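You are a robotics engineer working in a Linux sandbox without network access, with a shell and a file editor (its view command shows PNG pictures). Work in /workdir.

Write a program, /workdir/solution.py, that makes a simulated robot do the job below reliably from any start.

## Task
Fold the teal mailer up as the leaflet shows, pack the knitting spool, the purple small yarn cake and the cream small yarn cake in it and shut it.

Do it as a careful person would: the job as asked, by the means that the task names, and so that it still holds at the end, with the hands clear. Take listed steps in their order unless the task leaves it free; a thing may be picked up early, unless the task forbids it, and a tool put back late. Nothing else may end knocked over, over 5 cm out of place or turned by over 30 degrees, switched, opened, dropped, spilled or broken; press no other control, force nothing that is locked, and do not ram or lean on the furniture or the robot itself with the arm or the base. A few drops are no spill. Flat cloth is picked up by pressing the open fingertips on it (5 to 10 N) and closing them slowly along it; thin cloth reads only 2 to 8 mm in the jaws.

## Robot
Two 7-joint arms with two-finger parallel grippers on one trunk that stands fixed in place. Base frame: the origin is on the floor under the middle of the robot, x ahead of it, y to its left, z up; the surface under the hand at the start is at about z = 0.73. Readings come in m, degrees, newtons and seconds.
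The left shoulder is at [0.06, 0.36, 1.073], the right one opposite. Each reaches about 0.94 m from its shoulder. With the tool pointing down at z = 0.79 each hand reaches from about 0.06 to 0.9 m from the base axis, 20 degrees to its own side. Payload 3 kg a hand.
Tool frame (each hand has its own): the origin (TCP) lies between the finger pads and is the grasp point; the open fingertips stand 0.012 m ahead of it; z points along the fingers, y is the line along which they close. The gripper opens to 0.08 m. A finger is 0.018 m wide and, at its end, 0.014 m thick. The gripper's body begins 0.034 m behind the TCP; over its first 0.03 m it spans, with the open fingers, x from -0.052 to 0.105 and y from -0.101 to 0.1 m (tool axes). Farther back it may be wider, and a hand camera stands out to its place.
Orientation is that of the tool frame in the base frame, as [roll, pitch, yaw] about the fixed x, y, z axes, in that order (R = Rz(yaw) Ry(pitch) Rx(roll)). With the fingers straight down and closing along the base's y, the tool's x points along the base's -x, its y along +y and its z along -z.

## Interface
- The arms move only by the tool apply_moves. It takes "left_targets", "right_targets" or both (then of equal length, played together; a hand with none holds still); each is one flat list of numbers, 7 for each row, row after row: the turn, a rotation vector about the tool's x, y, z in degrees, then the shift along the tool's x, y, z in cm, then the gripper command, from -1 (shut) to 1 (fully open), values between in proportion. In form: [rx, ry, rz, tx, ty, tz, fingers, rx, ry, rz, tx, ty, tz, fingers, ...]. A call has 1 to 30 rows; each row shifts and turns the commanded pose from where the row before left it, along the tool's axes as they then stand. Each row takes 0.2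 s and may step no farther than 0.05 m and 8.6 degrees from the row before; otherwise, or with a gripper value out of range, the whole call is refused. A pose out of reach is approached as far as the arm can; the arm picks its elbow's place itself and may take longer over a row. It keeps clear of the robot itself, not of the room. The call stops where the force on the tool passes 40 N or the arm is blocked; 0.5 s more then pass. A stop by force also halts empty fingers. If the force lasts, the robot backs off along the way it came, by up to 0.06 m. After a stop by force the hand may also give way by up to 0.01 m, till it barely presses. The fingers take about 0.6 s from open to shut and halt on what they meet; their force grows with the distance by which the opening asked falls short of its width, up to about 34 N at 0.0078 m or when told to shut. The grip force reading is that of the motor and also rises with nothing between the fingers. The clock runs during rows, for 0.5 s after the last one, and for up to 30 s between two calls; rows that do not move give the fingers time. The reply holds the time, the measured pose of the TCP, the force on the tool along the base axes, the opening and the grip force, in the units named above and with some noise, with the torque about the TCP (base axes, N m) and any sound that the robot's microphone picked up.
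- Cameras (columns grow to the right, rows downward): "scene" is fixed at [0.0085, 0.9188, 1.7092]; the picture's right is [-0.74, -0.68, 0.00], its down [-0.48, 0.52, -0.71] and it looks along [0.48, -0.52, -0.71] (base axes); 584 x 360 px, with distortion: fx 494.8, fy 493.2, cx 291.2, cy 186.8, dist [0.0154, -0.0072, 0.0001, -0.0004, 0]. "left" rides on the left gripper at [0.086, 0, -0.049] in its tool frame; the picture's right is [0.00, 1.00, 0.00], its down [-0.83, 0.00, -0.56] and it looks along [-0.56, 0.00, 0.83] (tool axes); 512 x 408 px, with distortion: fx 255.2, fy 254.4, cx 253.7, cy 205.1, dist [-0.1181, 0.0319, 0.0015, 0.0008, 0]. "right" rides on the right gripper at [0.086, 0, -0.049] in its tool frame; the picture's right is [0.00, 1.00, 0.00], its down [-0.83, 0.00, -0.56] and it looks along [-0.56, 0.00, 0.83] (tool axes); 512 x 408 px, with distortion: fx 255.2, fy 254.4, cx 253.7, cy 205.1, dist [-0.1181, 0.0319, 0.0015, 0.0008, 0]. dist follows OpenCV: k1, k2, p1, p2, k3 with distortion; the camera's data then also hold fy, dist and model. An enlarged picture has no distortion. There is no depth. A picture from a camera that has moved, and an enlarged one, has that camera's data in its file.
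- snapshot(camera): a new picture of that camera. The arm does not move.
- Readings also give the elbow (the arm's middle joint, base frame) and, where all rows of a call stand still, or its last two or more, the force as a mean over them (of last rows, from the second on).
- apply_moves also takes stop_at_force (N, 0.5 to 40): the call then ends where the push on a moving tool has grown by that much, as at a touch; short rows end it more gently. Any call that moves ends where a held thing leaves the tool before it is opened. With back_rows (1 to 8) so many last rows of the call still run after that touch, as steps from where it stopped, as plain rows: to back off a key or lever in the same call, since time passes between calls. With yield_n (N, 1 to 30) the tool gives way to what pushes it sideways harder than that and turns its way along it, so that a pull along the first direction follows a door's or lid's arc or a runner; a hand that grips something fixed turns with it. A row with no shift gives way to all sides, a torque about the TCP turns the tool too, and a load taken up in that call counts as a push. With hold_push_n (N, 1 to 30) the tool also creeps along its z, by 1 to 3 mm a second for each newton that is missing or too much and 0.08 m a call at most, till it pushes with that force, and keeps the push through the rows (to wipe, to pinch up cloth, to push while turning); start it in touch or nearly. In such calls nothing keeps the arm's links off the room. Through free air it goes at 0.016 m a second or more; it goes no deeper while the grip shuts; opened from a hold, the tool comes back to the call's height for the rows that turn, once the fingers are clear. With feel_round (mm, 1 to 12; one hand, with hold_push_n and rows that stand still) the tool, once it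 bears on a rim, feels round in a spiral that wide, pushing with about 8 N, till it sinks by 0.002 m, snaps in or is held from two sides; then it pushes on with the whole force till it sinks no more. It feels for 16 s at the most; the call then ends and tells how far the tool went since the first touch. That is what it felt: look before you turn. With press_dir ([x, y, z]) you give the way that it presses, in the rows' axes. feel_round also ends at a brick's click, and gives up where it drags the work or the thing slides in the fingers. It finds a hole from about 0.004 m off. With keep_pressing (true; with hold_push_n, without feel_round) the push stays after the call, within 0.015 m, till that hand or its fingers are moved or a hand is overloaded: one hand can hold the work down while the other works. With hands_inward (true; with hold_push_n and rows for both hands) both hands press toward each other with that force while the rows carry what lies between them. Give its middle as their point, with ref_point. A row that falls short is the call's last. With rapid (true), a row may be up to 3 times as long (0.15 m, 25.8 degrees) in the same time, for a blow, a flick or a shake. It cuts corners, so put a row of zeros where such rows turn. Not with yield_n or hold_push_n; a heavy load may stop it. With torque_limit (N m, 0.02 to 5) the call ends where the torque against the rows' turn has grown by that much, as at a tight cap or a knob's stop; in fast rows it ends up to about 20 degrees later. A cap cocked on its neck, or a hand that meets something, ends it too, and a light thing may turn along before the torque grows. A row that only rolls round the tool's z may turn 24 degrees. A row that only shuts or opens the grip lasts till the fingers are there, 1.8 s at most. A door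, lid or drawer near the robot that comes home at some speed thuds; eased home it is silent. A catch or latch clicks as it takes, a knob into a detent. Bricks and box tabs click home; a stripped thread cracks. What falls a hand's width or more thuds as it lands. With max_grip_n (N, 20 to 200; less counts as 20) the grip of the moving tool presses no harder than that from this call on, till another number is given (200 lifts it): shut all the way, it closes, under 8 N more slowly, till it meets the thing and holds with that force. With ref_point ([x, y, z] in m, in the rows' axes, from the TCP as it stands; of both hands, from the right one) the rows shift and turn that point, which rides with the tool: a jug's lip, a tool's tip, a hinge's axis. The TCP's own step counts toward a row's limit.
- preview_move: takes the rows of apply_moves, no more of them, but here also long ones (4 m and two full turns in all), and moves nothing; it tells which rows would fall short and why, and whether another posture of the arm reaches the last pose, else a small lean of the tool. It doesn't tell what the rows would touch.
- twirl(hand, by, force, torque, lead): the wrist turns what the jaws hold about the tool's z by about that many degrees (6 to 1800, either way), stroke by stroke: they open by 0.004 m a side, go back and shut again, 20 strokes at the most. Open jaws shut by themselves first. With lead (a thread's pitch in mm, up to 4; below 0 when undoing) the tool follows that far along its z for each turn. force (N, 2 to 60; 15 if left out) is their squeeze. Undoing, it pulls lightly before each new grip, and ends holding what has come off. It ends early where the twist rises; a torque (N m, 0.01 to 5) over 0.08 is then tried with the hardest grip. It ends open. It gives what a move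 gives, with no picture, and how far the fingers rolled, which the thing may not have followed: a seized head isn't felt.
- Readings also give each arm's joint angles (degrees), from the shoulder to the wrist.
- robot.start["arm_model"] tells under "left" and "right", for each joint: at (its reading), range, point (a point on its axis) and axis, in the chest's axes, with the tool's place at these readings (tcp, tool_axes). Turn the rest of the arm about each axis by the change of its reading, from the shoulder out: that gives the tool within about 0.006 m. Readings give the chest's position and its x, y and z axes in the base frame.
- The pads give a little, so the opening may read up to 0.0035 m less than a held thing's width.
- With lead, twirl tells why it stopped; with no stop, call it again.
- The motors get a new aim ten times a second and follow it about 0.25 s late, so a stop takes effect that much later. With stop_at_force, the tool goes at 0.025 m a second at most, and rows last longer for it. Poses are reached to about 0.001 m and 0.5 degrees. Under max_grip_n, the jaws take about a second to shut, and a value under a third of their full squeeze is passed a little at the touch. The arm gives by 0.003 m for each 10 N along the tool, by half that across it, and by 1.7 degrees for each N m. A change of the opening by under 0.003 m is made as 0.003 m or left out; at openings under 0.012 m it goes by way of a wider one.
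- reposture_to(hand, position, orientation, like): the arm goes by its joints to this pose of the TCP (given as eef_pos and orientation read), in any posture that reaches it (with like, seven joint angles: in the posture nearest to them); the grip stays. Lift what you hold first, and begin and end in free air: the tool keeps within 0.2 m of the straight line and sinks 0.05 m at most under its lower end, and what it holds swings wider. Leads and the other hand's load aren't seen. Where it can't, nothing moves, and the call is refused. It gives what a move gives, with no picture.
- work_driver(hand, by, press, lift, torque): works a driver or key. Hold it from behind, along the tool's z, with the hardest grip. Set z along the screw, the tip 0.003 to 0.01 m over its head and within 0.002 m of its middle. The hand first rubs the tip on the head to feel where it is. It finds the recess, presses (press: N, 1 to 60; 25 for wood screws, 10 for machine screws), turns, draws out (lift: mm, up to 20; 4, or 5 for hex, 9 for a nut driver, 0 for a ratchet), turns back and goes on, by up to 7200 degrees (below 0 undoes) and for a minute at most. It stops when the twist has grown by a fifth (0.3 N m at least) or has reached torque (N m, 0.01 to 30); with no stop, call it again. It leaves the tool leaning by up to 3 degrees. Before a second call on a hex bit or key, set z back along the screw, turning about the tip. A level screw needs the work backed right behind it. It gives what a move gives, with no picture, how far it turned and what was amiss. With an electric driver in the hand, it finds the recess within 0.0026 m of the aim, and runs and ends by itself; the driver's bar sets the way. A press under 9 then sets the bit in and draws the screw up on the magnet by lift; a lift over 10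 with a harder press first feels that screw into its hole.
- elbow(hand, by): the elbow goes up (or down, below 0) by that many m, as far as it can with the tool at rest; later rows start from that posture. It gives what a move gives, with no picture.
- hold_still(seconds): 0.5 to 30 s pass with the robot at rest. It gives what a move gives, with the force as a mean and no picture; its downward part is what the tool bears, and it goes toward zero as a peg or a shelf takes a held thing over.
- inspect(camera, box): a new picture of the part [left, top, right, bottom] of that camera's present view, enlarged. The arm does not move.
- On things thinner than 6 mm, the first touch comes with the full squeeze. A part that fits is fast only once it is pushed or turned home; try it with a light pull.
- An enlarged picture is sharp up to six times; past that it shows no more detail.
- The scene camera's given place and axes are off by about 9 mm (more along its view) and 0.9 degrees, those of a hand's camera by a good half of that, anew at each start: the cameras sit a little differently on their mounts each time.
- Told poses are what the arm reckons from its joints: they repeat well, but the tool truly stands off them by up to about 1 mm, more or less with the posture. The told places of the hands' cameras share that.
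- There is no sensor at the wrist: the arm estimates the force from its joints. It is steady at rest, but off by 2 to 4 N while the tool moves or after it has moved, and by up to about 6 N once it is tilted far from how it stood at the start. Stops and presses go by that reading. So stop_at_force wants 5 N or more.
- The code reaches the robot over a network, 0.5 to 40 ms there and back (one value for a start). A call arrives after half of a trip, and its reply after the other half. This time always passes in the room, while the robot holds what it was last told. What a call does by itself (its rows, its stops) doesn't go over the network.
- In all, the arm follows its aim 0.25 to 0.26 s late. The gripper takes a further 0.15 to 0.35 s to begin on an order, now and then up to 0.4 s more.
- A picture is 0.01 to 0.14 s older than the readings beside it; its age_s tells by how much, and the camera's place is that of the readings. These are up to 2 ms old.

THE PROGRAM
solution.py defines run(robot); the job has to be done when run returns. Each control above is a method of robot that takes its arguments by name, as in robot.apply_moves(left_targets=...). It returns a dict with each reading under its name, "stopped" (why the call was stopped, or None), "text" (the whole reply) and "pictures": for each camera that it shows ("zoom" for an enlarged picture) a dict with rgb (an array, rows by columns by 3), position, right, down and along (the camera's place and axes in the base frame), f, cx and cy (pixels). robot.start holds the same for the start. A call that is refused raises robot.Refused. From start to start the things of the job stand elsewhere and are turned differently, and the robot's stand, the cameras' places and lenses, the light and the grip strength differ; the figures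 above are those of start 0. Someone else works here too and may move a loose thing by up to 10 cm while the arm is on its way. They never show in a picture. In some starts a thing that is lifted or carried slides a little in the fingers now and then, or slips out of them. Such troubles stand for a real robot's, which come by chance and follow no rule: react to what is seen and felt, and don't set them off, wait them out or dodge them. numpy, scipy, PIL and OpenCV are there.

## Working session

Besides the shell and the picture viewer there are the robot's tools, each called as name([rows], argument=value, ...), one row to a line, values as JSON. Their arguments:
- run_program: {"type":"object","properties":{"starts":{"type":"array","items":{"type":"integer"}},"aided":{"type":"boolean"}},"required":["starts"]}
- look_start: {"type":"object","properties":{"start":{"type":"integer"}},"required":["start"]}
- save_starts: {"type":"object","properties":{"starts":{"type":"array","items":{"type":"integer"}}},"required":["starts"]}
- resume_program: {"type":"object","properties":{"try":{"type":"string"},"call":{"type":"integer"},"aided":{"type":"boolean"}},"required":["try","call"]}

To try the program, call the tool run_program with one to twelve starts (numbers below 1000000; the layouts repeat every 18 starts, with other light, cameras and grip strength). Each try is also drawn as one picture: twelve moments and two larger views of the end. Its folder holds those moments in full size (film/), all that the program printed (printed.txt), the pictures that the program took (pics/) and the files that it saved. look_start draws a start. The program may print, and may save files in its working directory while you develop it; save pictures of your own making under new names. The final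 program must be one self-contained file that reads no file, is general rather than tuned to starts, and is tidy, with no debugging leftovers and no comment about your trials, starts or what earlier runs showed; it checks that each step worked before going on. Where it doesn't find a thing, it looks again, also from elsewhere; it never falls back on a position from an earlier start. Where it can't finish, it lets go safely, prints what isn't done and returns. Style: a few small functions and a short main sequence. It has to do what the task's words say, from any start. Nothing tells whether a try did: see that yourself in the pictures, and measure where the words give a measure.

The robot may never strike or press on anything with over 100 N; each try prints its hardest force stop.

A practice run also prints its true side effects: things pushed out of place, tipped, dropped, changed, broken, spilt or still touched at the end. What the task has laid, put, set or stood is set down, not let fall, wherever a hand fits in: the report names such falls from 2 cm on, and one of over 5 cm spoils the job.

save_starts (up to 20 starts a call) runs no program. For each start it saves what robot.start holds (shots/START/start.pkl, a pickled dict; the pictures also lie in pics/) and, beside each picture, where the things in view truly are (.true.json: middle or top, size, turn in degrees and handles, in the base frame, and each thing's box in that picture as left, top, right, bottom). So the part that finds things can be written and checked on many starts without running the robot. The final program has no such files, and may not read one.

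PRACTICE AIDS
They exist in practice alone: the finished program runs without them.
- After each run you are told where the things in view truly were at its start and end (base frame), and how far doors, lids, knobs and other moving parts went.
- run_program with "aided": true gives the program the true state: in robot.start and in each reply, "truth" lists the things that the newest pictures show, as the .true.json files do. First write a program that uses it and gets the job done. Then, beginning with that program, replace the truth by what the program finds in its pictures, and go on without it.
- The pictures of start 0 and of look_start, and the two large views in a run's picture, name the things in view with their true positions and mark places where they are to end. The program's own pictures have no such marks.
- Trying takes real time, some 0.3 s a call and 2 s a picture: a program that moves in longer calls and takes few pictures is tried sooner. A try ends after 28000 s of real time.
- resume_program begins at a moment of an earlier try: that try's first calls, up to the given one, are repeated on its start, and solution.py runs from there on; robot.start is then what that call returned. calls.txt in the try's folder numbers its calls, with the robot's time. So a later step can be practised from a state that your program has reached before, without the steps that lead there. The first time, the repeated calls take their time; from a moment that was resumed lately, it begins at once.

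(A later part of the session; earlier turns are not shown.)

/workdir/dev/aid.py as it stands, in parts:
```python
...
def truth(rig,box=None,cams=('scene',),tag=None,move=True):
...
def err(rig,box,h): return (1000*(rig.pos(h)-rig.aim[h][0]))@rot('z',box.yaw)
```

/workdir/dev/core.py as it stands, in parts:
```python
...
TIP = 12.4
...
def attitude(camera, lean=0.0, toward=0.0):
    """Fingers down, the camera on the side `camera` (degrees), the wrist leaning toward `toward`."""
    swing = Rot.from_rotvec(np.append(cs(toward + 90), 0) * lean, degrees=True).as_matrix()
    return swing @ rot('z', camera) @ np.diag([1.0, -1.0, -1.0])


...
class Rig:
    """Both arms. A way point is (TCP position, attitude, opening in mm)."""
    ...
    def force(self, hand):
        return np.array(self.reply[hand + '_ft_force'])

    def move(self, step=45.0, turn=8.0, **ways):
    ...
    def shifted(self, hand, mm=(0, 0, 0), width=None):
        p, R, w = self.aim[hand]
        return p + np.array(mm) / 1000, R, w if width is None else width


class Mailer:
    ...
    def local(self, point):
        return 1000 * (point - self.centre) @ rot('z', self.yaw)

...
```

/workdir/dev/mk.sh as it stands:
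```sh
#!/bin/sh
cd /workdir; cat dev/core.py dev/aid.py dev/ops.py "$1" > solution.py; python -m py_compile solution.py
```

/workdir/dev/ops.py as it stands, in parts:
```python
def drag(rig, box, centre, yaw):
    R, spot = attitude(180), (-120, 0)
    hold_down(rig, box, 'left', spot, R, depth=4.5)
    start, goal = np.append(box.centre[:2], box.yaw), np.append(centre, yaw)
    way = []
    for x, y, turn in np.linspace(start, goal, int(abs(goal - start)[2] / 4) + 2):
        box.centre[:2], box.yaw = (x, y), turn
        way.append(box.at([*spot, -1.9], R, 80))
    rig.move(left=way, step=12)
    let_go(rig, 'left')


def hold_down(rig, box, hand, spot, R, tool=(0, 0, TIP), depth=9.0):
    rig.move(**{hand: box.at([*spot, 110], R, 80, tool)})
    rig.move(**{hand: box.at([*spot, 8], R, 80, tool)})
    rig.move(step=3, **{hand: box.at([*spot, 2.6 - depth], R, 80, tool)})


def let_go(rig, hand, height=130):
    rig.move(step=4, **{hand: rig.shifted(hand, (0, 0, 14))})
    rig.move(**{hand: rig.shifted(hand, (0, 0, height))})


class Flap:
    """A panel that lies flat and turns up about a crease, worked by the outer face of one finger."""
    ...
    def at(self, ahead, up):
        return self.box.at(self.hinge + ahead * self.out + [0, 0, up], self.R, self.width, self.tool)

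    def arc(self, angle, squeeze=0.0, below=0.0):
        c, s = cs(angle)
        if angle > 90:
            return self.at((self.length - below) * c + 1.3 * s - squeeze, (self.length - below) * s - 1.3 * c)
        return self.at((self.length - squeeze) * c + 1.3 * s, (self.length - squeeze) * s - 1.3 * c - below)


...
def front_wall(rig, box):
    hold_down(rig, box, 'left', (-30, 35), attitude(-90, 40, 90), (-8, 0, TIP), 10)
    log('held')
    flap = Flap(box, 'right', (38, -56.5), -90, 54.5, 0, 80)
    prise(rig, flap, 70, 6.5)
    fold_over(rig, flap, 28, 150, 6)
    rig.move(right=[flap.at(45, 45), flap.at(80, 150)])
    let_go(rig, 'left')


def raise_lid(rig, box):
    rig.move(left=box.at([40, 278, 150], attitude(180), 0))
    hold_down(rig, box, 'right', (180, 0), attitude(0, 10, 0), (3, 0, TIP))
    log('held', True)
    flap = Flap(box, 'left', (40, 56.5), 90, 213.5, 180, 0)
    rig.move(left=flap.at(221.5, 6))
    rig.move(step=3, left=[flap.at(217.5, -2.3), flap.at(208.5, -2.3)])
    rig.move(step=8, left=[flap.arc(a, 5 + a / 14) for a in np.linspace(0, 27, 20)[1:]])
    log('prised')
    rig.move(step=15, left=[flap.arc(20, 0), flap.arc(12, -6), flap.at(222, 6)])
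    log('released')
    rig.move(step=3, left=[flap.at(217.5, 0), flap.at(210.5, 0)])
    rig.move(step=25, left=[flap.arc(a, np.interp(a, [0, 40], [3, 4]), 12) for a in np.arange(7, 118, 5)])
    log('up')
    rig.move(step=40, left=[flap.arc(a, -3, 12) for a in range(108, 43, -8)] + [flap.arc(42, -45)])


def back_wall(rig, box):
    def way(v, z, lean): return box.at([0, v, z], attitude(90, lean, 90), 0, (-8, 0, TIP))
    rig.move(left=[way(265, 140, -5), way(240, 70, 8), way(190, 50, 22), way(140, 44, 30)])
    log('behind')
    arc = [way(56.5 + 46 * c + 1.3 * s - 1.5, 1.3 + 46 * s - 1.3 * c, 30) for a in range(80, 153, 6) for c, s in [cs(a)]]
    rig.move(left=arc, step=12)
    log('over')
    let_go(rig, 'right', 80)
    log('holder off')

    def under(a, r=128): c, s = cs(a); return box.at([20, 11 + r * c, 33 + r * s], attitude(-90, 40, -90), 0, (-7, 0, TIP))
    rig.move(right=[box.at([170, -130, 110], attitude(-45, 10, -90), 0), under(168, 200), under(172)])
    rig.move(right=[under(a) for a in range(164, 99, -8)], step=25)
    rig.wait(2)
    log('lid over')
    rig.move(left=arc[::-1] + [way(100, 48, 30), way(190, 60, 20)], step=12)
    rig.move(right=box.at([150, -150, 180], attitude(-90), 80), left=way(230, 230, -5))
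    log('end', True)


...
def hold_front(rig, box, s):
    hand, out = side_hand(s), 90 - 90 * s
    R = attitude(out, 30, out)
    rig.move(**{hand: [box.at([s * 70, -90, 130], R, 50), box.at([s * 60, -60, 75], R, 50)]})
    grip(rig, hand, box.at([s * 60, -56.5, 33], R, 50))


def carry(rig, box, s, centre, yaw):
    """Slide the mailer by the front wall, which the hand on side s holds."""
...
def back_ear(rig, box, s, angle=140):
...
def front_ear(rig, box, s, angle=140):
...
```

```bash
cd /workdir; python - <<'E'
s=open('/workdir/dev/ops.py').read()
s=s.replace("""(-8, 0, TIP), 10)
    log('held')""","""(-8, 0, TIP), 10)
    log('held', True)""")
open('/workdir/dev/ops.py','w').write(s)
E
cat > dev/r1.py <<'E'
def run(robot):
    global log
    rig=Rig(robot); B=box=truth(rig,tag='start')
    def log(tag,move=False): truth(rig,B,tag=tag,move=move)
    for k in range(3):
        if np.hypot(*(B.centre[:2]-(0.595,0.18)))<0.008 and abs(B.yaw+50)<3: break
        drag(rig,B,(0.595,0.18),-50); log('dragged',True)
    front_wall(rig,B); log('front',True)
    raise_lid(rig,B); back_wall(rig,B)
    rig.move(left=B.at([-150,200,230],attitude(180),80))
    rig.move(left=B.at([-220,-20,200],attitude(180),80))
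    hold_front(rig,B,-1); log('held',True)
    carry(rig,B,-1,(0.585,0.26),-90); log('carried',True)
    rig.move(right=B.at([200,60,180],attitude(0),80))
    back_ear(rig,B,1,150); front_ear(rig,B,1,150)
E
dev/mk.sh dev/r1.py
```

```text
(no output)
```

run_program(starts=[2], aided=true)

```text
start 2: the program crashed; ended at 35 s after 23 calls; force stops 1, the hardest at 40 N; side effects: kit box is still touched; picture: runs/025_start2/film.png
truly, at the start (base frame, m): teal mailer middle [0.661, 0.242, 0.731], turned -68.0 degrees; knitting spool middle [0.803, -0.108, 0.751], turned 97.0 degrees; teal mailer inside top [0.665, 0.244, 0.733], turned -68.0 degrees; small yarn cake middle [0.721, -0.106, 0.753], turned -83.0 degrees; small yarn cake middle [0.639, -0.14, 0.753], turned -43.0 degrees; teal mailer front wall middle [0.584, 0.21, 0.731], turned to 0.0 degrees (shut 90.0, open 0.0); teal mailer left front ear middle [0.541, 0.317, 0.731], turned to -0.0 degrees (shut 90.0, open 0.0); teal mailer right front ear middle [0.628, 0.105, 0.731], turned to -0.0 degrees (shut 90.0, open 0.0); wooden tray middle [0.722, -0.118, 0.737], turned 97.0 degrees; teal mailer left outer wall middle [0.615, 0.354, 0.731], turned to -0.0 degrees (shut 90.0, open 0.0); teal mailer left wall top middle [0.603, 0.383, 0.731], turned to 0.0 degrees (shut 90.0, open 0.0); teal mailer right outer wall middle [0.707, 0.131, 0.731], turned to -0.0 degrees (shut 90.0, open 0.0); teal mailer left inner wall middle [0.591, 0.411, 0.731], turned to 0.0 degrees (shut 90.0, open 0.0); teal mailer right wall top middle [0.719, 0.102, 0.731], turned to 0.0 degrees (shut 90.0, open 0.0); teal mailer back wall middle [0.739, 0.275, 0.731], turned to -0.0 degrees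 (shut 90.0, open 0.0); teal mailer left back ear middle [0.693, 0.38, 0.731], turned to 0.0 degrees (shut 90.0, open 0.0)
truly, at the end (base frame, m): teal mailer middle [0.603, 0.185, 0.731], turned -49.0 degrees; knitting spool middle [0.803, -0.108, 0.751], turned 97.0 degrees; teal mailer inside top [0.606, 0.187, 0.733], turned -49.0 degrees; small yarn cake middle [0.721, -0.106, 0.753], turned -83.0 degrees; small yarn cake middle [0.639, -0.14, 0.753], turned -43.0 degrees; teal mailer back wall middle [0.666, 0.24, 0.731], turned to -0.0 degrees (shut 90.0, open 0.0); teal mailer front wall middle [0.54, 0.13, 0.734], turned to 5.9 degrees (shut 90.0, open 0.0); teal mailer left outer wall middle [0.523, 0.276, 0.732], turned to 0.2 degrees (shut 90.0, open 0.0); teal mailer left back ear middle [0.589, 0.325, 0.732], turned to 0.0 degrees (shut 90.0, open 0.0); teal mailer right front ear middle [0.616, 0.044, 0.734], turned to 0.0 degrees (shut 90.0, open 0.0); teal mailer left wall top middle [0.503, 0.299, 0.732], turned to 0.1 degrees (shut 90.0, open 0.0); teal mailer lid middle [0.728, 0.294, 0.731], turned to 0.0 degrees (shut 90.0, open 0.0); teal mailer left front ear middle [0.465, 0.217, 0.734], turned to -0.5 degrees (shut 90.0, open 0.0); teal mailer right back ear middle [0.74, 0.153, 0.732], turned to 0.0 degrees (shut 90.0, open 0.0); teal mailer left lid wing middle [0.662, 0.372, 0.732], turned to 0.1 degrees (shut 90.0, open 0.0); teal mailer right outer wall middle [0.682, 0.094, 0.732], turned to 0.2 degrees (shut 90.0, open 0.0)
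truly, parts that move: teal mailer front wall turns from 90 (shut) to 0 (open) degrees: 0 at the start, 0 to 5.9 on the way, 5.9 at the end; teal mailer left front ear turns from 90 (shut) to 0 (open) degrees: -0 at the start, -0.5 to -0 on the way, -0.5 at the end; teal mailer right front ear turns from 90 (shut) to 0 (open) degrees: -0 at the start, -0 to -0 on the way, 0 at the end; teal mailer left outer wall turns from 90 (shut) to 0 (open) degrees: -0 at the start, -0 to 0.2 on the way, 0.2 at the end; teal mailer left wall top turns from 90 (shut) to 0 (open) degrees: 0 at the start, 0 to 0.1 on the way, 0.1 at the end; teal mailer right outer wall turns from 90 (shut) to 0 (open) degrees: -0 at the start, -0.1 to 0.2 on the way, 0.2 at the end; teal mailer left inner wall turns from 90 (shut) to 0 (open) degrees: 0 at the start, 0 to 0 on the way, -0 at the end; teal mailer right wall top turns from 90 (shut) to 0 (open) degrees: 0 at the start, 0 to 0 on the way, 0 at the end
>> start t 0.0 ([0.661, 0.242, 0.731], -67.6, 0)  F [0. 0. 0.] [0. 0. 0.] w 80.0 80.0
>> dragged t 11.0 ([0.609, 0.194, 0.732], -48.7, 0)  F [ 0.  -0.3 -2.7] [-0.1  1.1 -0.8] w 80.0 80.0
>> dragged t 17.7 ([0.596, 0.181, 0.732], -49.5, 0)  F [ 1.7 -0.8 -1.2] [ 1.2 -0.3 -3. ] w 80.0 80.0
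>> held t 23.9 ([0.597, 0.181, 0.731], -49.5, 0)  F [-6.1 -5.6 32.3] [ 0.6  1.1 -0.1] w 80.0 80.0
Traceback (most recent call last):
  File "solution.py", line 355, in run
    front_wall(rig,B); log('front',True)
    ~~~~~~~~~~^^^^^^^
  File "solution.py", line 208, in front_wall
    prise(rig, flap, 70, 6.5)
    ~~~~~^^^^^^^^^^^^^^^^^^^^
  File "solution.py", line 186, in prise
    rig.move(step=8, **{hand: [flap.arc(a, squeeze + curl * a / angle) for a in steps]})
    ~~~~~~~~^^^^^^^^^^^^^^^^^^^^^^^^^^^^^^^^^^^^^^^^^^^^^^^^^^^^^^^^^^^^^^^^^^^^^^^^^^^^
  File "solution.py", line 84, in move
    raise Trouble(self.reply['stopped'] or short[0])
<run_path>.Trouble: stopped in row 7 (left hand): the force on the tool passed its limit at 40 N (the readings are from after the stop); the commanded pose is now the measured one
```

```bash
cd /workdir; ls runs/025_start2/film; tail -4 runs/025_start2/calls.txt; python - <<'E'
import cv2
im=cv2.imread('runs/025_start2/film.png'); cv2.imwrite('v/a.png',im[400:])
E
```

```text
00_0s.png
01_0s.png
02_9s.png
03_9s.png
04_11s.png
05_17s.png
06_18s.png
07_24s.png
08_24s.png
09_24s.png
10_30s.png
11_35s.png
20 28.6 s apply_moves
21 30.5 s apply_moves
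22 32.6 s apply_moves
23 34.5 s apply_moves
```

View /workdir/v/a.png

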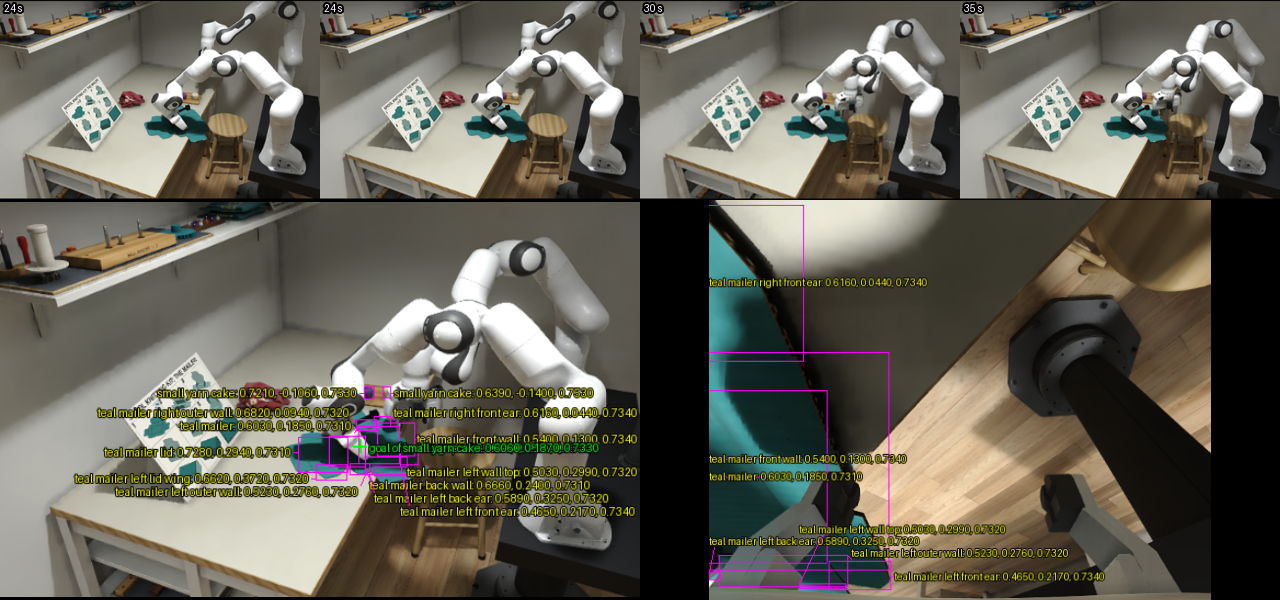

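```bash
cd /workdir; python - <<'E'
s=open('/workdir/dev/ops.py').read()
a=s.index('def hold_down'); b=s.index('def let_go')
s=s[:a]+'''def hold_down(rig, box, hand, spot, R, tool=(0, 0, TIP), newtons=20.0):
    rig.move(**{hand: [box.at([*spot, 110], R, 80, tool), box.at([*spot, 16], R, 80, tool)]})
    rig.move(step=4, **{hand: box.at([*spot, 8], R, 80, tool)})
    free = rig.force(hand)[2]
    rig.move(step=3, **{hand: box.at([*spot, -1], R, 80, tool)})
    for _ in range(3):
        missing = newtons - (rig.force(hand)[2] - free)
        if abs(missing) < 2.5:
            break
        rig.move(step=3, **{hand: rig.shifted(hand, (0, 0, -np.clip(missing / 3, -4, 4)))})
    print('press', hand, rig.force(hand), round(free, 1), box.local(rig.aim[hand][0] + rig.aim[hand][1] @ tool / 1000), err(rig, box, hand))


'''+s[b:]
s=s.replace("hold_down(rig, box, 'left', spot, R, depth=4.5)","hold_down(rig, box, 'left', spot, R, newtons=10)\n    z = box.local(rig.aim['left'][0])[2] - TIP").replace("way.append(box.at([*spot, -1.9], R, 80))","way.append(box.at([*spot, z], R, 80))")
s=s.replace("(-8, 0, TIP), 10)","(-8, 0, TIP))")
open('/workdir/dev/ops.py','w').write(s)
E
dev/mk.sh dev/r1.py; sed -n 14,20p runs/025_start2/calls.txt
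```

```text
14 17.7 s apply_moves
15 17.7 s snapshot
16 20.9 s apply_moves
17 22.2 s apply_moves
18 23.9 s apply_moves
19 24.0 s snapshot
20 28.6 s apply_moves
```

run_program(starts=[2], aided=true)

```text
start 2: the program crashed; ended at 85 s after 54 calls; force stops 0; side effects: kit box right inner is still touched; picture: runs/026_start2/film.png
truly, at the start (base frame, m): teal mailer middle [0.661, 0.242, 0.731], turned -68.0 degrees; knitting spool middle [0.803, -0.108, 0.751], turned 97.0 degrees; teal mailer inside top [0.665, 0.244, 0.733], turned -68.0 degrees; small yarn cake middle [0.721, -0.106, 0.753], turned -83.0 degrees; small yarn cake middle [0.639, -0.14, 0.753], turned -43.0 degrees; teal mailer front wall middle [0.584, 0.21, 0.731], turned to 0.0 degrees (shut 90.0, open 0.0); teal mailer left front ear middle [0.541, 0.317, 0.731], turned to -0.0 degrees (shut 90.0, open 0.0); teal mailer right front ear middle [0.628, 0.105, 0.731], turned to -0.0 degrees (shut 90.0, open 0.0); wooden tray middle [0.722, -0.118, 0.737], turned 97.0 degrees; teal mailer left outer wall middle [0.615, 0.354, 0.731], turned to -0.0 degrees (shut 90.0, open 0.0); teal mailer left wall top middle [0.603, 0.383, 0.731], turned to 0.0 degrees (shut 90.0, open 0.0); teal mailer right outer wall middle [0.707, 0.131, 0.731], turned to -0.0 degrees (shut 90.0, open 0.0); teal mailer left inner wall middle [0.591, 0.411, 0.731], turned to 0.0 degrees (shut 90.0, open 0.0); teal mailer right wall top middle [0.719, 0.102, 0.731], turned to 0.0 degrees (shut 90.0, open 0.0); teal mailer back wall middle [0.739, 0.275, 0.731], turned to -0.0 degrees (shut 90.0, open 0.0); teal mailer left back ear middle [0.693, 0.38, 0.731], turned to 0.0 degrees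 (shut 90.0, open 0.0)
truly, at the end (base frame, m): teal mailer middle [0.601, 0.183, 0.732], turned -48.0 degrees; knitting spool middle [0.803, -0.108, 0.751], turned 97.0 degrees; teal mailer inside top [0.604, 0.186, 0.733], turned -48.0 degrees; small yarn cake middle [0.721, -0.106, 0.753], turned -83.0 degrees; small yarn cake middle [0.639, -0.14, 0.753], turned -43.0 degrees; teal mailer right inner wall middle [0.723, 0.048, 0.731], turned to 0.2 degrees (shut 90.0, open 0.0); teal mailer right wall top middle [0.703, 0.07, 0.731], turned to 0.1 degrees (shut 90.0, open 0.0); teal mailer right outer wall middle [0.682, 0.093, 0.732], turned to -0.3 degrees (shut 90.0, open 0.0); teal mailer right front ear middle [0.633, 0.058, 0.758], turned to -0.7 degrees (shut 90.0, open 0.0); teal mailer right back ear middle [0.739, 0.153, 0.738], turned to 0.6 degrees (shut 90.0, open 0.0); wooden tray middle [0.722, -0.118, 0.737], turned 97.0 degrees; teal mailer front wall middle [0.556, 0.143, 0.759], turned to 82.7 degrees (shut 90.0, open 0.0); teal mailer right lid wing middle [0.788, 0.214, 0.771], turned to 0.0 degrees (shut 90.0, open 0.0); teal mailer back wall middle [0.663, 0.239, 0.738], turned to 12.9 degrees (shut 90.0, open 0.0); teal mailer left front ear middle [0.48, 0.229, 0.757], turned to -0.7 degrees (shut 90.0, open 0.0); teal mailer lid middle [0.719, 0.289, 0.77], turned to 15.4 degrees (shut 90.0, open 0.0)
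truly, parts that move: teal mailer front wall turns from 90 (shut) to 0 (open) degrees: 0 at the start, 0 to 141.6 on the way, 82.7 at the end; teal mailer left front ear turns from 90 (shut) to 0 (open) degrees: -0 at the start, -14.4 to -0 on the way, -0.7 at the end; teal mailer right front ear turns from 90 (shut) to 0 (open) degrees: -0 at the start, -14.4 to -0 on the way, -0.7 at the end; teal mailer left outer wall turns from 90 (shut) to 0 (open) degrees: -0 at the start, -0 to 0.5 on the way, 0.5 at the end; teal mailer left wall top turns from 90 (shut) to 0 (open) degrees: 0 at the start, 0 to 0.1 on the way, 0.1 at the end; teal mailer right outer wall turns from 90 (shut) to 0 (open) degrees: -0 at the start, -0.7 to 0.5 on the way, -0.3 at the end; teal mailer left inner wall turns from 90 (shut) to 0 (open) degrees: 0 at the start, 0 to 0 on the way, -0 at the end; teal mailer right wall top turns from 90 (shut) to 0 (open) degrees: 0 at the start, -0.1 to 0.4 on the way, 0.1 at the end
>> start t 0.0 ([0.661, 0.242, 0.731], -67.6, 0)  F [0. 0. 0.] [0. 0. 0.] w 80.0 80.0
press left [-1.4 -0.8  9.2] 0.2 [-120.    0.   -1.] [0.5 0.7 4.1]
>> dragged t 11.2 ([0.611, 0.196, 0.732], -48.7, 0) lfe=-1.5 F [ 0.1 -0.5 -2.1] [ 0.4 -0.5 -0.4] w 80.0 80.0
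press left [-4.2 -0.4 10. ] 0.5 [-120.    0.   -1.] [-0.3 -0.   4. ]
>> dragged t 18.1 ([0.598, 0.182, 0.732], -48.7, 0) lfe=-1.5 F [ 1.7 -1.8 -2. ] [ 0.6 -1.  -0.4] w 80.0 80.0
press left [-3.8 -0.4 22. ] 2.3 [-30.   35.   -4.5] [0.3 0.4 7.2]
>> held t 25.3 ([0.599, 0.182, 0.731], -49.0, 0) lfe=-1.5 F [-2.2 -3.1 22. ] [ 0.9 -0.1 -1.1] w 80.0 80.0
>> prised t 36.0 ([0.603, 0.185, 0.731], -49.0, 0) fw=64.5 lfe=-1.5 F [ 1.5  6.3 19.1] [ 3.  -8.3  7.2] w 80.0 78.4
>> released t 38.3 ([0.603, 0.185, 0.731], -49.0, 0) fw=28.9 lfe=-1.5 F [ 1.5  6.3 19. ] [ 0.  -1.2  0.3] w 80.0 80.0
>> over t 49.9 ([0.603, 0.185, 0.731], -49.0, 0) fw=141.6 lfe=-14.4 rfe=-14.4 F [ 2.1  6.1 19. ] [-0.8 -5.   7. ] w 80.0 79.2
>> released t 52.3 ([0.603, 0.185, 0.731], -49.0, 0) fw=82.8 F [ 0.9  5.9 19.4] [-0.2  0.2 -0.2] w 80.0 80.0
>> front t 56.8 ([0.6, 0.184, 0.731], -48.7, 0) fw=82.7 F [1.6 0.7 1.6] [-0.7 -0.8  0. ] w 80.0 80.0
press right [-7.5 -2.9 19.3] 0.3 [180.    0.   -7.3] [ 0.7  1.3 10.3]
>> held t 67.6 ([0.602, 0.185, 0.732], -48.7, 0) fw=82.7 F [ 1.4 -1.1 -1.7] [-2.8 -7.5 19.3] w 0.0 80.0
>> prised t 75.9 ([0.601, 0.183, 0.732], -48.7, 0) fw=82.7 lid=16.9 tf=5.2 F [0.3 5.8 0.9] [-2.1 -7.6 19.1] w 0.0 80.0
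>> released t 78.0 ([0.602, 0.183, 0.732], -48.7, 0) fw=82.7 lid=1.0 F [ 0.4 -0.9 -1. ] [-2.1 -6.7 19.2] w 0.0 80.0
Traceback (most recent call last):
  File "solution.py", line 364, in run
    raise_lid(rig,B); back_wall(rig,B)
    ~~~~~~~~~^^^^^^^
  File "solution.py", line 234, in raise_lid
    rig.move(step=25, left=[flap.arc(a, np.interp(a, [0, 40], [3, 4]), 12) for a in np.arange(7, 118, 5)])
    ~~~~~~~~^^^^^^^^^^^^^^^^^^^^^^^^^^^^^^^^^^^^^^^^^^^^^^^^^^^^^^^^^^^^^^^^^^^^^^^^^^^^^^^^^^^^^^^^^^^^^^
  File "solution.py", line 84, in move
    raise Trouble(self.reply['stopped'] or short[0])
<run_path>.Trouble: left hand out of reach, approached as far as the arm can: row 23 (row 23: the arm would meet the other arm; short by 0.009 m and 0.0 degrees)
```

```bash
cd /workdir; python - <<'E'
s=open('/workdir/dev/ops.py').read()
a=s.index('def raise_lid'); b=s.index('def back_wall')
s=s[:a]+'''def raise_lid(rig, box):
    rig.move(left=box.at([25, 278, 150], attitude(180), 0))
    hold_down(rig, box, 'right', (180, 0), attitude(0, 15, 0), (3, 0, TIP))
    log('held', True)
    flap = Flap(box, 'left', (25, 111.5), 90, 158.5, 180, 0)
    rig.move(left=flap.at(166.5, 6))
    rig.move(step=3, left=[flap.at(162.5, -2.3), flap.at(153.5, -2.3)])
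    rig.move(step=8, left=[flap.arc(a, 5) for a in np.linspace(0, 30, 17)[1:]])
    log('prised')
    rig.move(step=15, left=[flap.arc(22, 0), flap.arc(14, -6), flap.at(168, 8)])
    log('released')
    flap = Flap(box, 'left', (25, 56.5), 90, 213.5, 180, 0)
    rig.move(step=3, left=[flap.at(216, 6), flap.at(209, 6)])
    rig.move(step=25, left=[flap.arc(a, np.interp(a, [0, 40], [4, 5]), 12) for a in np.arange(7, 113, 5)])
    log('up')
    rig.move(step=40, left=[flap.arc(a, -3, 12) for a in range(104, 43, -8)] + [flap.arc(42, -45)])


'''+s[b:]
open('/workdir/dev/ops.py','w').write(s)
E
cat > dev/r1.py <<'E'
def run(robot):
    global log
    rig=Rig(robot); B=box=truth(rig,tag='start')
    def log(tag,move=False): truth(rig,B,tag=tag,move=move)
    raise_lid(rig,B); back_wall(rig,B)
    rig.move(left=B.at([-150,200,230],attitude(180),80))
    rig.move(left=B.at([-220,-20,200],attitude(180),80))
    hold_front(rig,B,-1); log('held',True)
    carry(rig,B,-1,(0.585,0.26),-90); log('carried',True)
    rig.move(right=B.at([200,60,180],attitude(0),80))
    back_ear(rig,B,1,150); front_ear(rig,B,1,150)
E
dev/mk.sh dev/r1.py; grep -n "56.8" runs/026_start2/calls.txt
```

```text
37:37 56.8 s apply_moves
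38:38 56.8 s snapshot
```

resume_program(try="runs/026_start2", call=37, aided=true)

```text
start 2: the program ran to its end; ended at 157 s after 57 calls; force stops 0; side effects: kit box front is still touched; picture: runs/027_start2/film.png
truly, at the start (base frame, m): teal mailer middle [0.661, 0.242, 0.731], turned -68.0 degrees; knitting spool middle [0.803, -0.108, 0.751], turned 97.0 degrees; teal mailer inside top [0.665, 0.244, 0.733], turned -68.0 degrees; small yarn cake middle [0.721, -0.106, 0.753], turned -83.0 degrees; small yarn cake middle [0.639, -0.14, 0.753], turned -43.0 degrees; teal mailer front wall middle [0.584, 0.21, 0.731], turned to 0.0 degrees (shut 90.0, open 0.0); teal mailer left front ear middle [0.541, 0.317, 0.731], turned to -0.0 degrees (shut 90.0, open 0.0); teal mailer right front ear middle [0.628, 0.105, 0.731], turned to -0.0 degrees (shut 90.0, open 0.0); wooden tray middle [0.722, -0.118, 0.737], turned 97.0 degrees; teal mailer left outer wall middle [0.615, 0.354, 0.731], turned to -0.0 degrees (shut 90.0, open 0.0); teal mailer left wall top middle [0.603, 0.383, 0.731], turned to 0.0 degrees (shut 90.0, open 0.0); teal mailer right outer wall middle [0.707, 0.131, 0.731], turned to -0.0 degrees (shut 90.0, open 0.0); teal mailer left inner wall middle [0.591, 0.411, 0.731], turned to 0.0 degrees (shut 90.0, open 0.0); teal mailer right wall top middle [0.719, 0.102, 0.731], turned to 0.0 degrees (shut 90.0, open 0.0); teal mailer back wall middle [0.739, 0.275, 0.731], turned to -0.0 degrees (shut 90.0, open 0.0); teal mailer left back ear middle [0.693, 0.38, 0.731], turned to 0.0 degrees (shut 90.0, open 0.0)
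truly, at the end (base frame, m): teal mailer middle [0.586, 0.26, 0.732], turned -90.0 degrees; knitting spool middle [0.803, -0.108, 0.751], turned 97.0 degrees; teal mailer inside top [0.59, 0.26, 0.733], turned -90.0 degrees; small yarn cake middle [0.721, -0.106, 0.753], turned -83.0 degrees; small yarn cake middle [0.639, -0.14, 0.753], turned -43.0 degrees; teal mailer left front ear middle [0.529, 0.374, 0.758], turned to -0.7 degrees (shut 90.0, open 0.0); teal mailer front wall middle [0.529, 0.259, 0.759], turned to 90.1 degrees (shut 90.0, open 0.0); teal mailer left outer wall middle [0.585, 0.381, 0.732], turned to 0.4 degrees (shut 90.0, open 0.0); teal mailer right inner wall middle [0.586, 0.077, 0.732], turned to 0.3 degrees (shut 90.0, open 0.0); teal mailer right wall top middle [0.586, 0.108, 0.732], turned to 0.2 degrees (shut 90.0, open 0.0); teal mailer right front ear middle [0.554, 0.168, 0.758], turned to 85.4 degrees (shut 90.0, open 0.0); teal mailer right outer wall middle [0.586, 0.139, 0.732], turned to -0.0 degrees (shut 90.0, open 0.0); teal mailer left wall top middle [0.585, 0.411, 0.732], turned to 0.1 degrees (shut 90.0, open 0.0); teal mailer left inner wall middle [0.585, 0.442, 0.732], turned to -0.0 degrees (shut 90.0, open 0.0); teal mailer right back ear middle [0.669, 0.145, 0.732], turned to 0.5 degrees (shut 90.0, open 0.0); teal mailer left back ear middle [0.668, 0.374, 0.732], turned to 0.4 degrees (shut 90.0, open 0.0)
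truly, parts that move: teal mailer front wall turns from 90 (shut) to 0 (open) degrees: 0 at the start, 0 to 141.6 on the way, 90.1 at the end; teal mailer left front ear turns from 90 (shut) to 0 (open) degrees: -0 at the start, -14.4 to -0 on the way, -0.7 at the end; teal mailer right front ear turns from 90 (shut) to 0 (open) degrees: -0 at the start, -14.4 to 154 on the way, 85.4 at the end; teal mailer left outer wall turns from 90 (shut) to 0 (open) degrees: -0 at the start, -0 to 0.5 on the way, 0.4 at the end; teal mailer left wall top turns from 90 (shut) to 0 (open) degrees: 0 at the start, 0 to 0.1 on the way, 0.1 at the end; teal mailer right outer wall turns from 90 (shut) to 0 (open) degrees: -0 at the start, -0.7 to 0.5 on the way, -0 at the end; teal mailer left inner wall turns from 90 (shut) to 0 (open) degrees: 0 at the start, 0 to 0 on the way, -0 at the end; teal mailer right wall top turns from 90 (shut) to 0 (open) degrees: 0 at the start, -0.1 to 0.2 on the way, 0.2 at the end
>> start t 56.8 ([0.6, 0.184, 0.731], -48.7, 0) fw=82.7 F [1.6 0.7 1.6] [-0.7 -0.8  0. ] w 80.0 80.0
press right [-6.9 -1.1 19.6] 0.1 [180.    0.   -7.6] [ 0.1  0.8 11.1]
>> held t 67.6 ([0.601, 0.184, 0.732], -48.7, 0) fw=82.7 F [ 0.8 -1.4 -1.6] [-3.7 -5.9 19.6] w 0.0 80.0
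>> prised t 74.7 ([0.6, 0.182, 0.732], -48.7, 0) fw=82.7 lid=16.9 tf=6.4 F [-3.7  7.   1.5] [-2.  -4.5 18.7] w 0.0 80.0
>> released t 76.7 ([0.601, 0.183, 0.732], -48.7, 0) fw=82.7 tf=1.0 F [ 0.1 -2.5 -0.4] [-1.7 -3.6 19.2] w 0.0 80.0
>> up t 83.3 ([0.601, 0.183, 0.732], -48.7, 0) fw=82.7 F [-0.2 -1.7 -1.4] [-1.9 -3.2 18.4] w 0.0 80.0
>> behind t 90.2 ([0.601, 0.183, 0.732], -48.7, 0) tf=1.0 F [1.7 0.6 0.9] [-1.4 -1.9 18.2] w 0.0 80.0
>> over t 94.6 ([0.601, 0.183, 0.732], -48.7, 0) fw=82.7 F [1.4 0.1 2. ] [-1.2 -2.6 18.4] w 0.0 80.0
>> holder off t 97.0 ([0.6, 0.184, 0.732], -48.7, 0) fw=82.7 F [1.7 0.4 0.8] [-0.6 -0.  -0.7] w 0.0 80.0
>> lid over t 107.4 ([0.6, 0.184, 0.732], -48.7, 0) fw=82.7 F [ 1.4 -0.1 -0.3] [-1.   0.1 -2.4] w 0.0 0.0
>> end t 115.1 ([0.6, 0.184, 0.732], -48.7, 0) fw=82.7 tf=1.0 F [-0.4 -1.  -0.8] [-1.3 -0.6 -0.7] w 0.0 80.0
>> held t 126.8 ([0.6, 0.183, 0.732], -48.7, 1) fw=90.8 F [ 0.2 -2.3 10.8] [-0.4  0.9 -0.9] w 2.8 80.0
>> carried t 130.8 ([0.585, 0.259, 0.732], -90.0, 0) fw=90.4 F [ 5.1 -4.  13. ] [-1.1 -0.4 -1.6] w 2.8 80.0
>> ear over t 143.2 ([0.586, 0.259, 0.732], -90.0, 0) fw=90.1 F [ 2.6 -1.4 10. ] [-1.6 -1.6 -2.2] w 2.8 80.0
>> ear released t 146.0 ([0.586, 0.259, 0.732], -90.0, 0) fw=90.2 F [ 4.2 -2.6 11.5] [ 0.6  1.5 -1.6] w 2.8 80.0
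>> ear over t 154.0 ([0.586, 0.26, 0.732], -90.0, 0) fw=90.0 rfe=153.1 F [ 2.6 -1.7 10.1] [1.3 1.  1.3] w 2.8 80.0
>> ear released t 156.9 ([0.586, 0.26, 0.732], -90.0, 0) fw=90.1 rfe=85.4 F [ 2.6 -1.4  9.7] [ 0.3 -0.4 -2. ] w 2.8 80.0
```

```bash
cd /workdir; ls; ls dev runs; cat dev/core.py; cat dev/aid.py
```

```text
__pycache__
dev
pics
runs
shots
solution.py
start0
v
dev:
aid.py
core.py
dry.py
e1.py
e10.py
e2.py
e3.py
e4.py
e5.py
e6.py
e7.py
e8.py
e9.py
e9b.py
geo.py
layouts.py
lib0.py
mk.sh
ops.py
r1.py
rect.py
sim.py
t0.py
t1.py
t2.py
t3.py

runs:
002_start0
003_start0
004_start0
005_start0
006_start0
007_start0
008_start0
009_start0
010_start0
011_start0
012_start0
013_start13
014_start13
015_start13
016_start13
017_start13
018_start13
019_start13
020_start13
021_start0
022_start0
023_start0
024_start0
025_start2
026_start2
027_start2
import numpy as np
import cv2
from scipy.spatial.transform import Rotation as Rot

HANDS = ('left', 'right')
TABLE = 0.73
TIP = 12.4


class Trouble(Exception):
    pass


def rot(axis, degrees):
    return Rot.from_euler(axis, degrees, degrees=True).as_matrix()


def cs(degrees):
    return np.array([np.cos(np.radians(degrees)), np.sin(np.radians(degrees))])


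def attitude(camera, lean=0.0, toward=0.0):
    """Fingers down, the camera on the side `camera` (degrees), the wrist leaning toward `toward`."""
    swing = Rot.from_rotvec(np.append(cs(toward + 90), 0) * lean, degrees=True).as_matrix()
    return swing @ rot('z', camera) @ np.diag([1.0, -1.0, -1.0])


def split(hand, R):
    """An attitude as lean vector and heading, the heading within the wrist's range."""
    axis = np.cross([0, 0, -1], R[:, 2])
    swing = axis / max(np.linalg.norm(axis), 1e-12) * np.degrees(np.arctan2(np.linalg.norm(axis), -R[2, 2]))
    x = Rot.from_rotvec(-swing, degrees=True).apply(R[:, 0])
    low = -60 if hand == 'left' else 60
    return np.append(swing[:2], (np.degrees(np.arctan2(x[1], x[0])) - low) % 360 + low)


def join(a):
    return Rot.from_rotvec([a[0], a[1], 0], degrees=True).as_matrix() @ attitude(a[2])


class Rig:
    """Both arms. A way point is (TCP position, attitude, opening in mm)."""

    def __init__(self, robot):
        self.robot, self.reply = robot, robot.start
        self.aim = {h: (self.pos(h), self.att(h), min(self.width(h), 80)) for h in HANDS}

    def pos(self, hand):
        return np.array(self.reply[hand + '_eef_pos'])

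    def att(self, hand):
        return Rot.from_euler('xyz', self.reply[hand + '_orientation'], degrees=True).as_matrix()

    def width(self, hand):
        return 1000 * self.reply[hand + '_gripper_width']

    def force(self, hand):
        return np.array(self.reply[hand + '_ft_force'])

    def move(self, step=45.0, turn=8.0, **ways):
        options = {k: ways.pop(k) for k in list(ways) if k not in HANDS}
        ways = {h: w if isinstance(w, list) else [w] for h, w in ways.items()}
        legs = max(map(len, ways.values()))
        ways = {h: [self.aim[h]] + w + w[-1:] * (legs - len(w)) for h, w in ways.items()}
        rows = {h: [] for h in ways}
        for i in range(legs):
            ends = {h: [np.r_[1000 * p, split(h, R), w] for p, R, w in ways[h][i:i + 2]] for h in ways}
            n = max(max(np.linalg.norm((b - a)[:3]) / step, np.linalg.norm((b - a)[3:6]) / turn)
                    for a, b in ends.values())
            n = max(1, int(np.ceil(n - 1e-6)))
            for h, (a, b) in ends.items():
                for k in range(n):
                    p, q = a + (b - a) * k / n, a + (b - a) * (k + 1) / n
                    R = join(p[3:6])
                    spin = Rot.from_matrix(R.T @ join(q[3:6])).as_rotvec(degrees=True)
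                    rows[h].append([*spin, *(R.T @ (q - p)[:3] / 10), np.clip(q[6] / 40 - 1, -1, 1)])
        for k in range(0, len(next(iter(rows.values()))), 30):
            self.reply = self.robot.apply_moves(
                **{h + '_targets': np.ravel(r[k:k + 30]).tolist() for h, r in rows.items()}, **options)
            short = [line for line in self.reply['text'].split('\n') if 'out of reach' in line]
            if self.reply['stopped'] or short:
                for h in ways:
                    self.aim[h] = (self.pos(h), self.att(h), 40 * (rows[h][k][6] + 1))
                raise Trouble(self.reply['stopped'] or short[0])
        for h in ways:
            self.aim[h] = ways[h][-1]

    def wait(self, seconds):
        self.reply = self.robot.hold_still(seconds=seconds)

    def shifted(self, hand, mm=(0, 0, 0), width=None):
        p, R, w = self.aim[hand]
        return p + np.array(mm) / 1000, R, w if width is None else width


class Mailer:
    """The mailer's place and fold angles. Its frame: u to its right, v toward the lid, z up; mm."""

    def __init__(self, centre, yaw):
        self.centre, self.yaw, self.angles = np.array([centre[0], centre[1], TABLE]), yaw, {}

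    def world(self, point):
        return self.centre + np.asarray(point, float) @ rot('z', self.yaw).T / 1000

    def local(self, point):
        return 1000 * (point - self.centre) @ rot('z', self.yaw)

    def at(self, point, R, width, tool=(0, 0, TIP)):
        """The way point that puts the tool's point `tool` at `point`."""
        R = rot('z', self.yaw) @ R
        return self.world(point) - R @ np.array(tool) / 1000, R, width
np.set_printoptions(precision=1, suppress=True, linewidth=200)
def things(r):
    t=r.get('truth'); t=t['things'] if isinstance(t,dict) else t
    return {e['name']:e for e in t}
def truth(rig,box=None,cams=('scene',),tag=None,move=True):
    T={}
    for c in cams: T.update(things(rig.robot.snapshot(camera=c)))
    m=T.get('teal mailer')
    if box is None: box=Mailer(m['centre'],m['yaw'])
    if m and move:
        box.centre[:2]=m['centre'][:2]; box.yaw=m['yaw']
        for n in ('right outer wall','left outer wall'):
            ax=T.get('teal mailer '+n,{}).get('axis')
            if ax and abs(np.hypot(*ax[:2])-1)<0.01:
                a=np.degrees(np.arctan2(ax[1],ax[0]))+(90 if n[0]=='r' else -90)
                d=(a-box.yaw+180)%360-180
                if abs(d)<0.8: box.yaw+=d; break
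    A={k[12:]:e['now'] for k,e in T.items() if 'now' in e}; box.angles.update(A)
    if tag is not None:
        sh=lambda k:''.join(w[0] for w in k.split()) if k!='lid' else k
        print('>>',tag,'t',rig.reply['clock'],m and (np.round(m['centre'],4).tolist(),round(float(box.yaw),1),m['tilt']),' '.join(f'{sh(k)}={v}' for k,v in sorted(A.items()) if abs(v)>0.9),
              'F',*[np.round(rig.force(h)@rot('z',box.yaw),1) for h in HANDS],'w',*[round(rig.width(h),1) for h in HANDS])
    return box
def err(rig,box,h): return (1000*(rig.pos(h)-rig.aim[h][0]))@rot('z',box.yaw)
```

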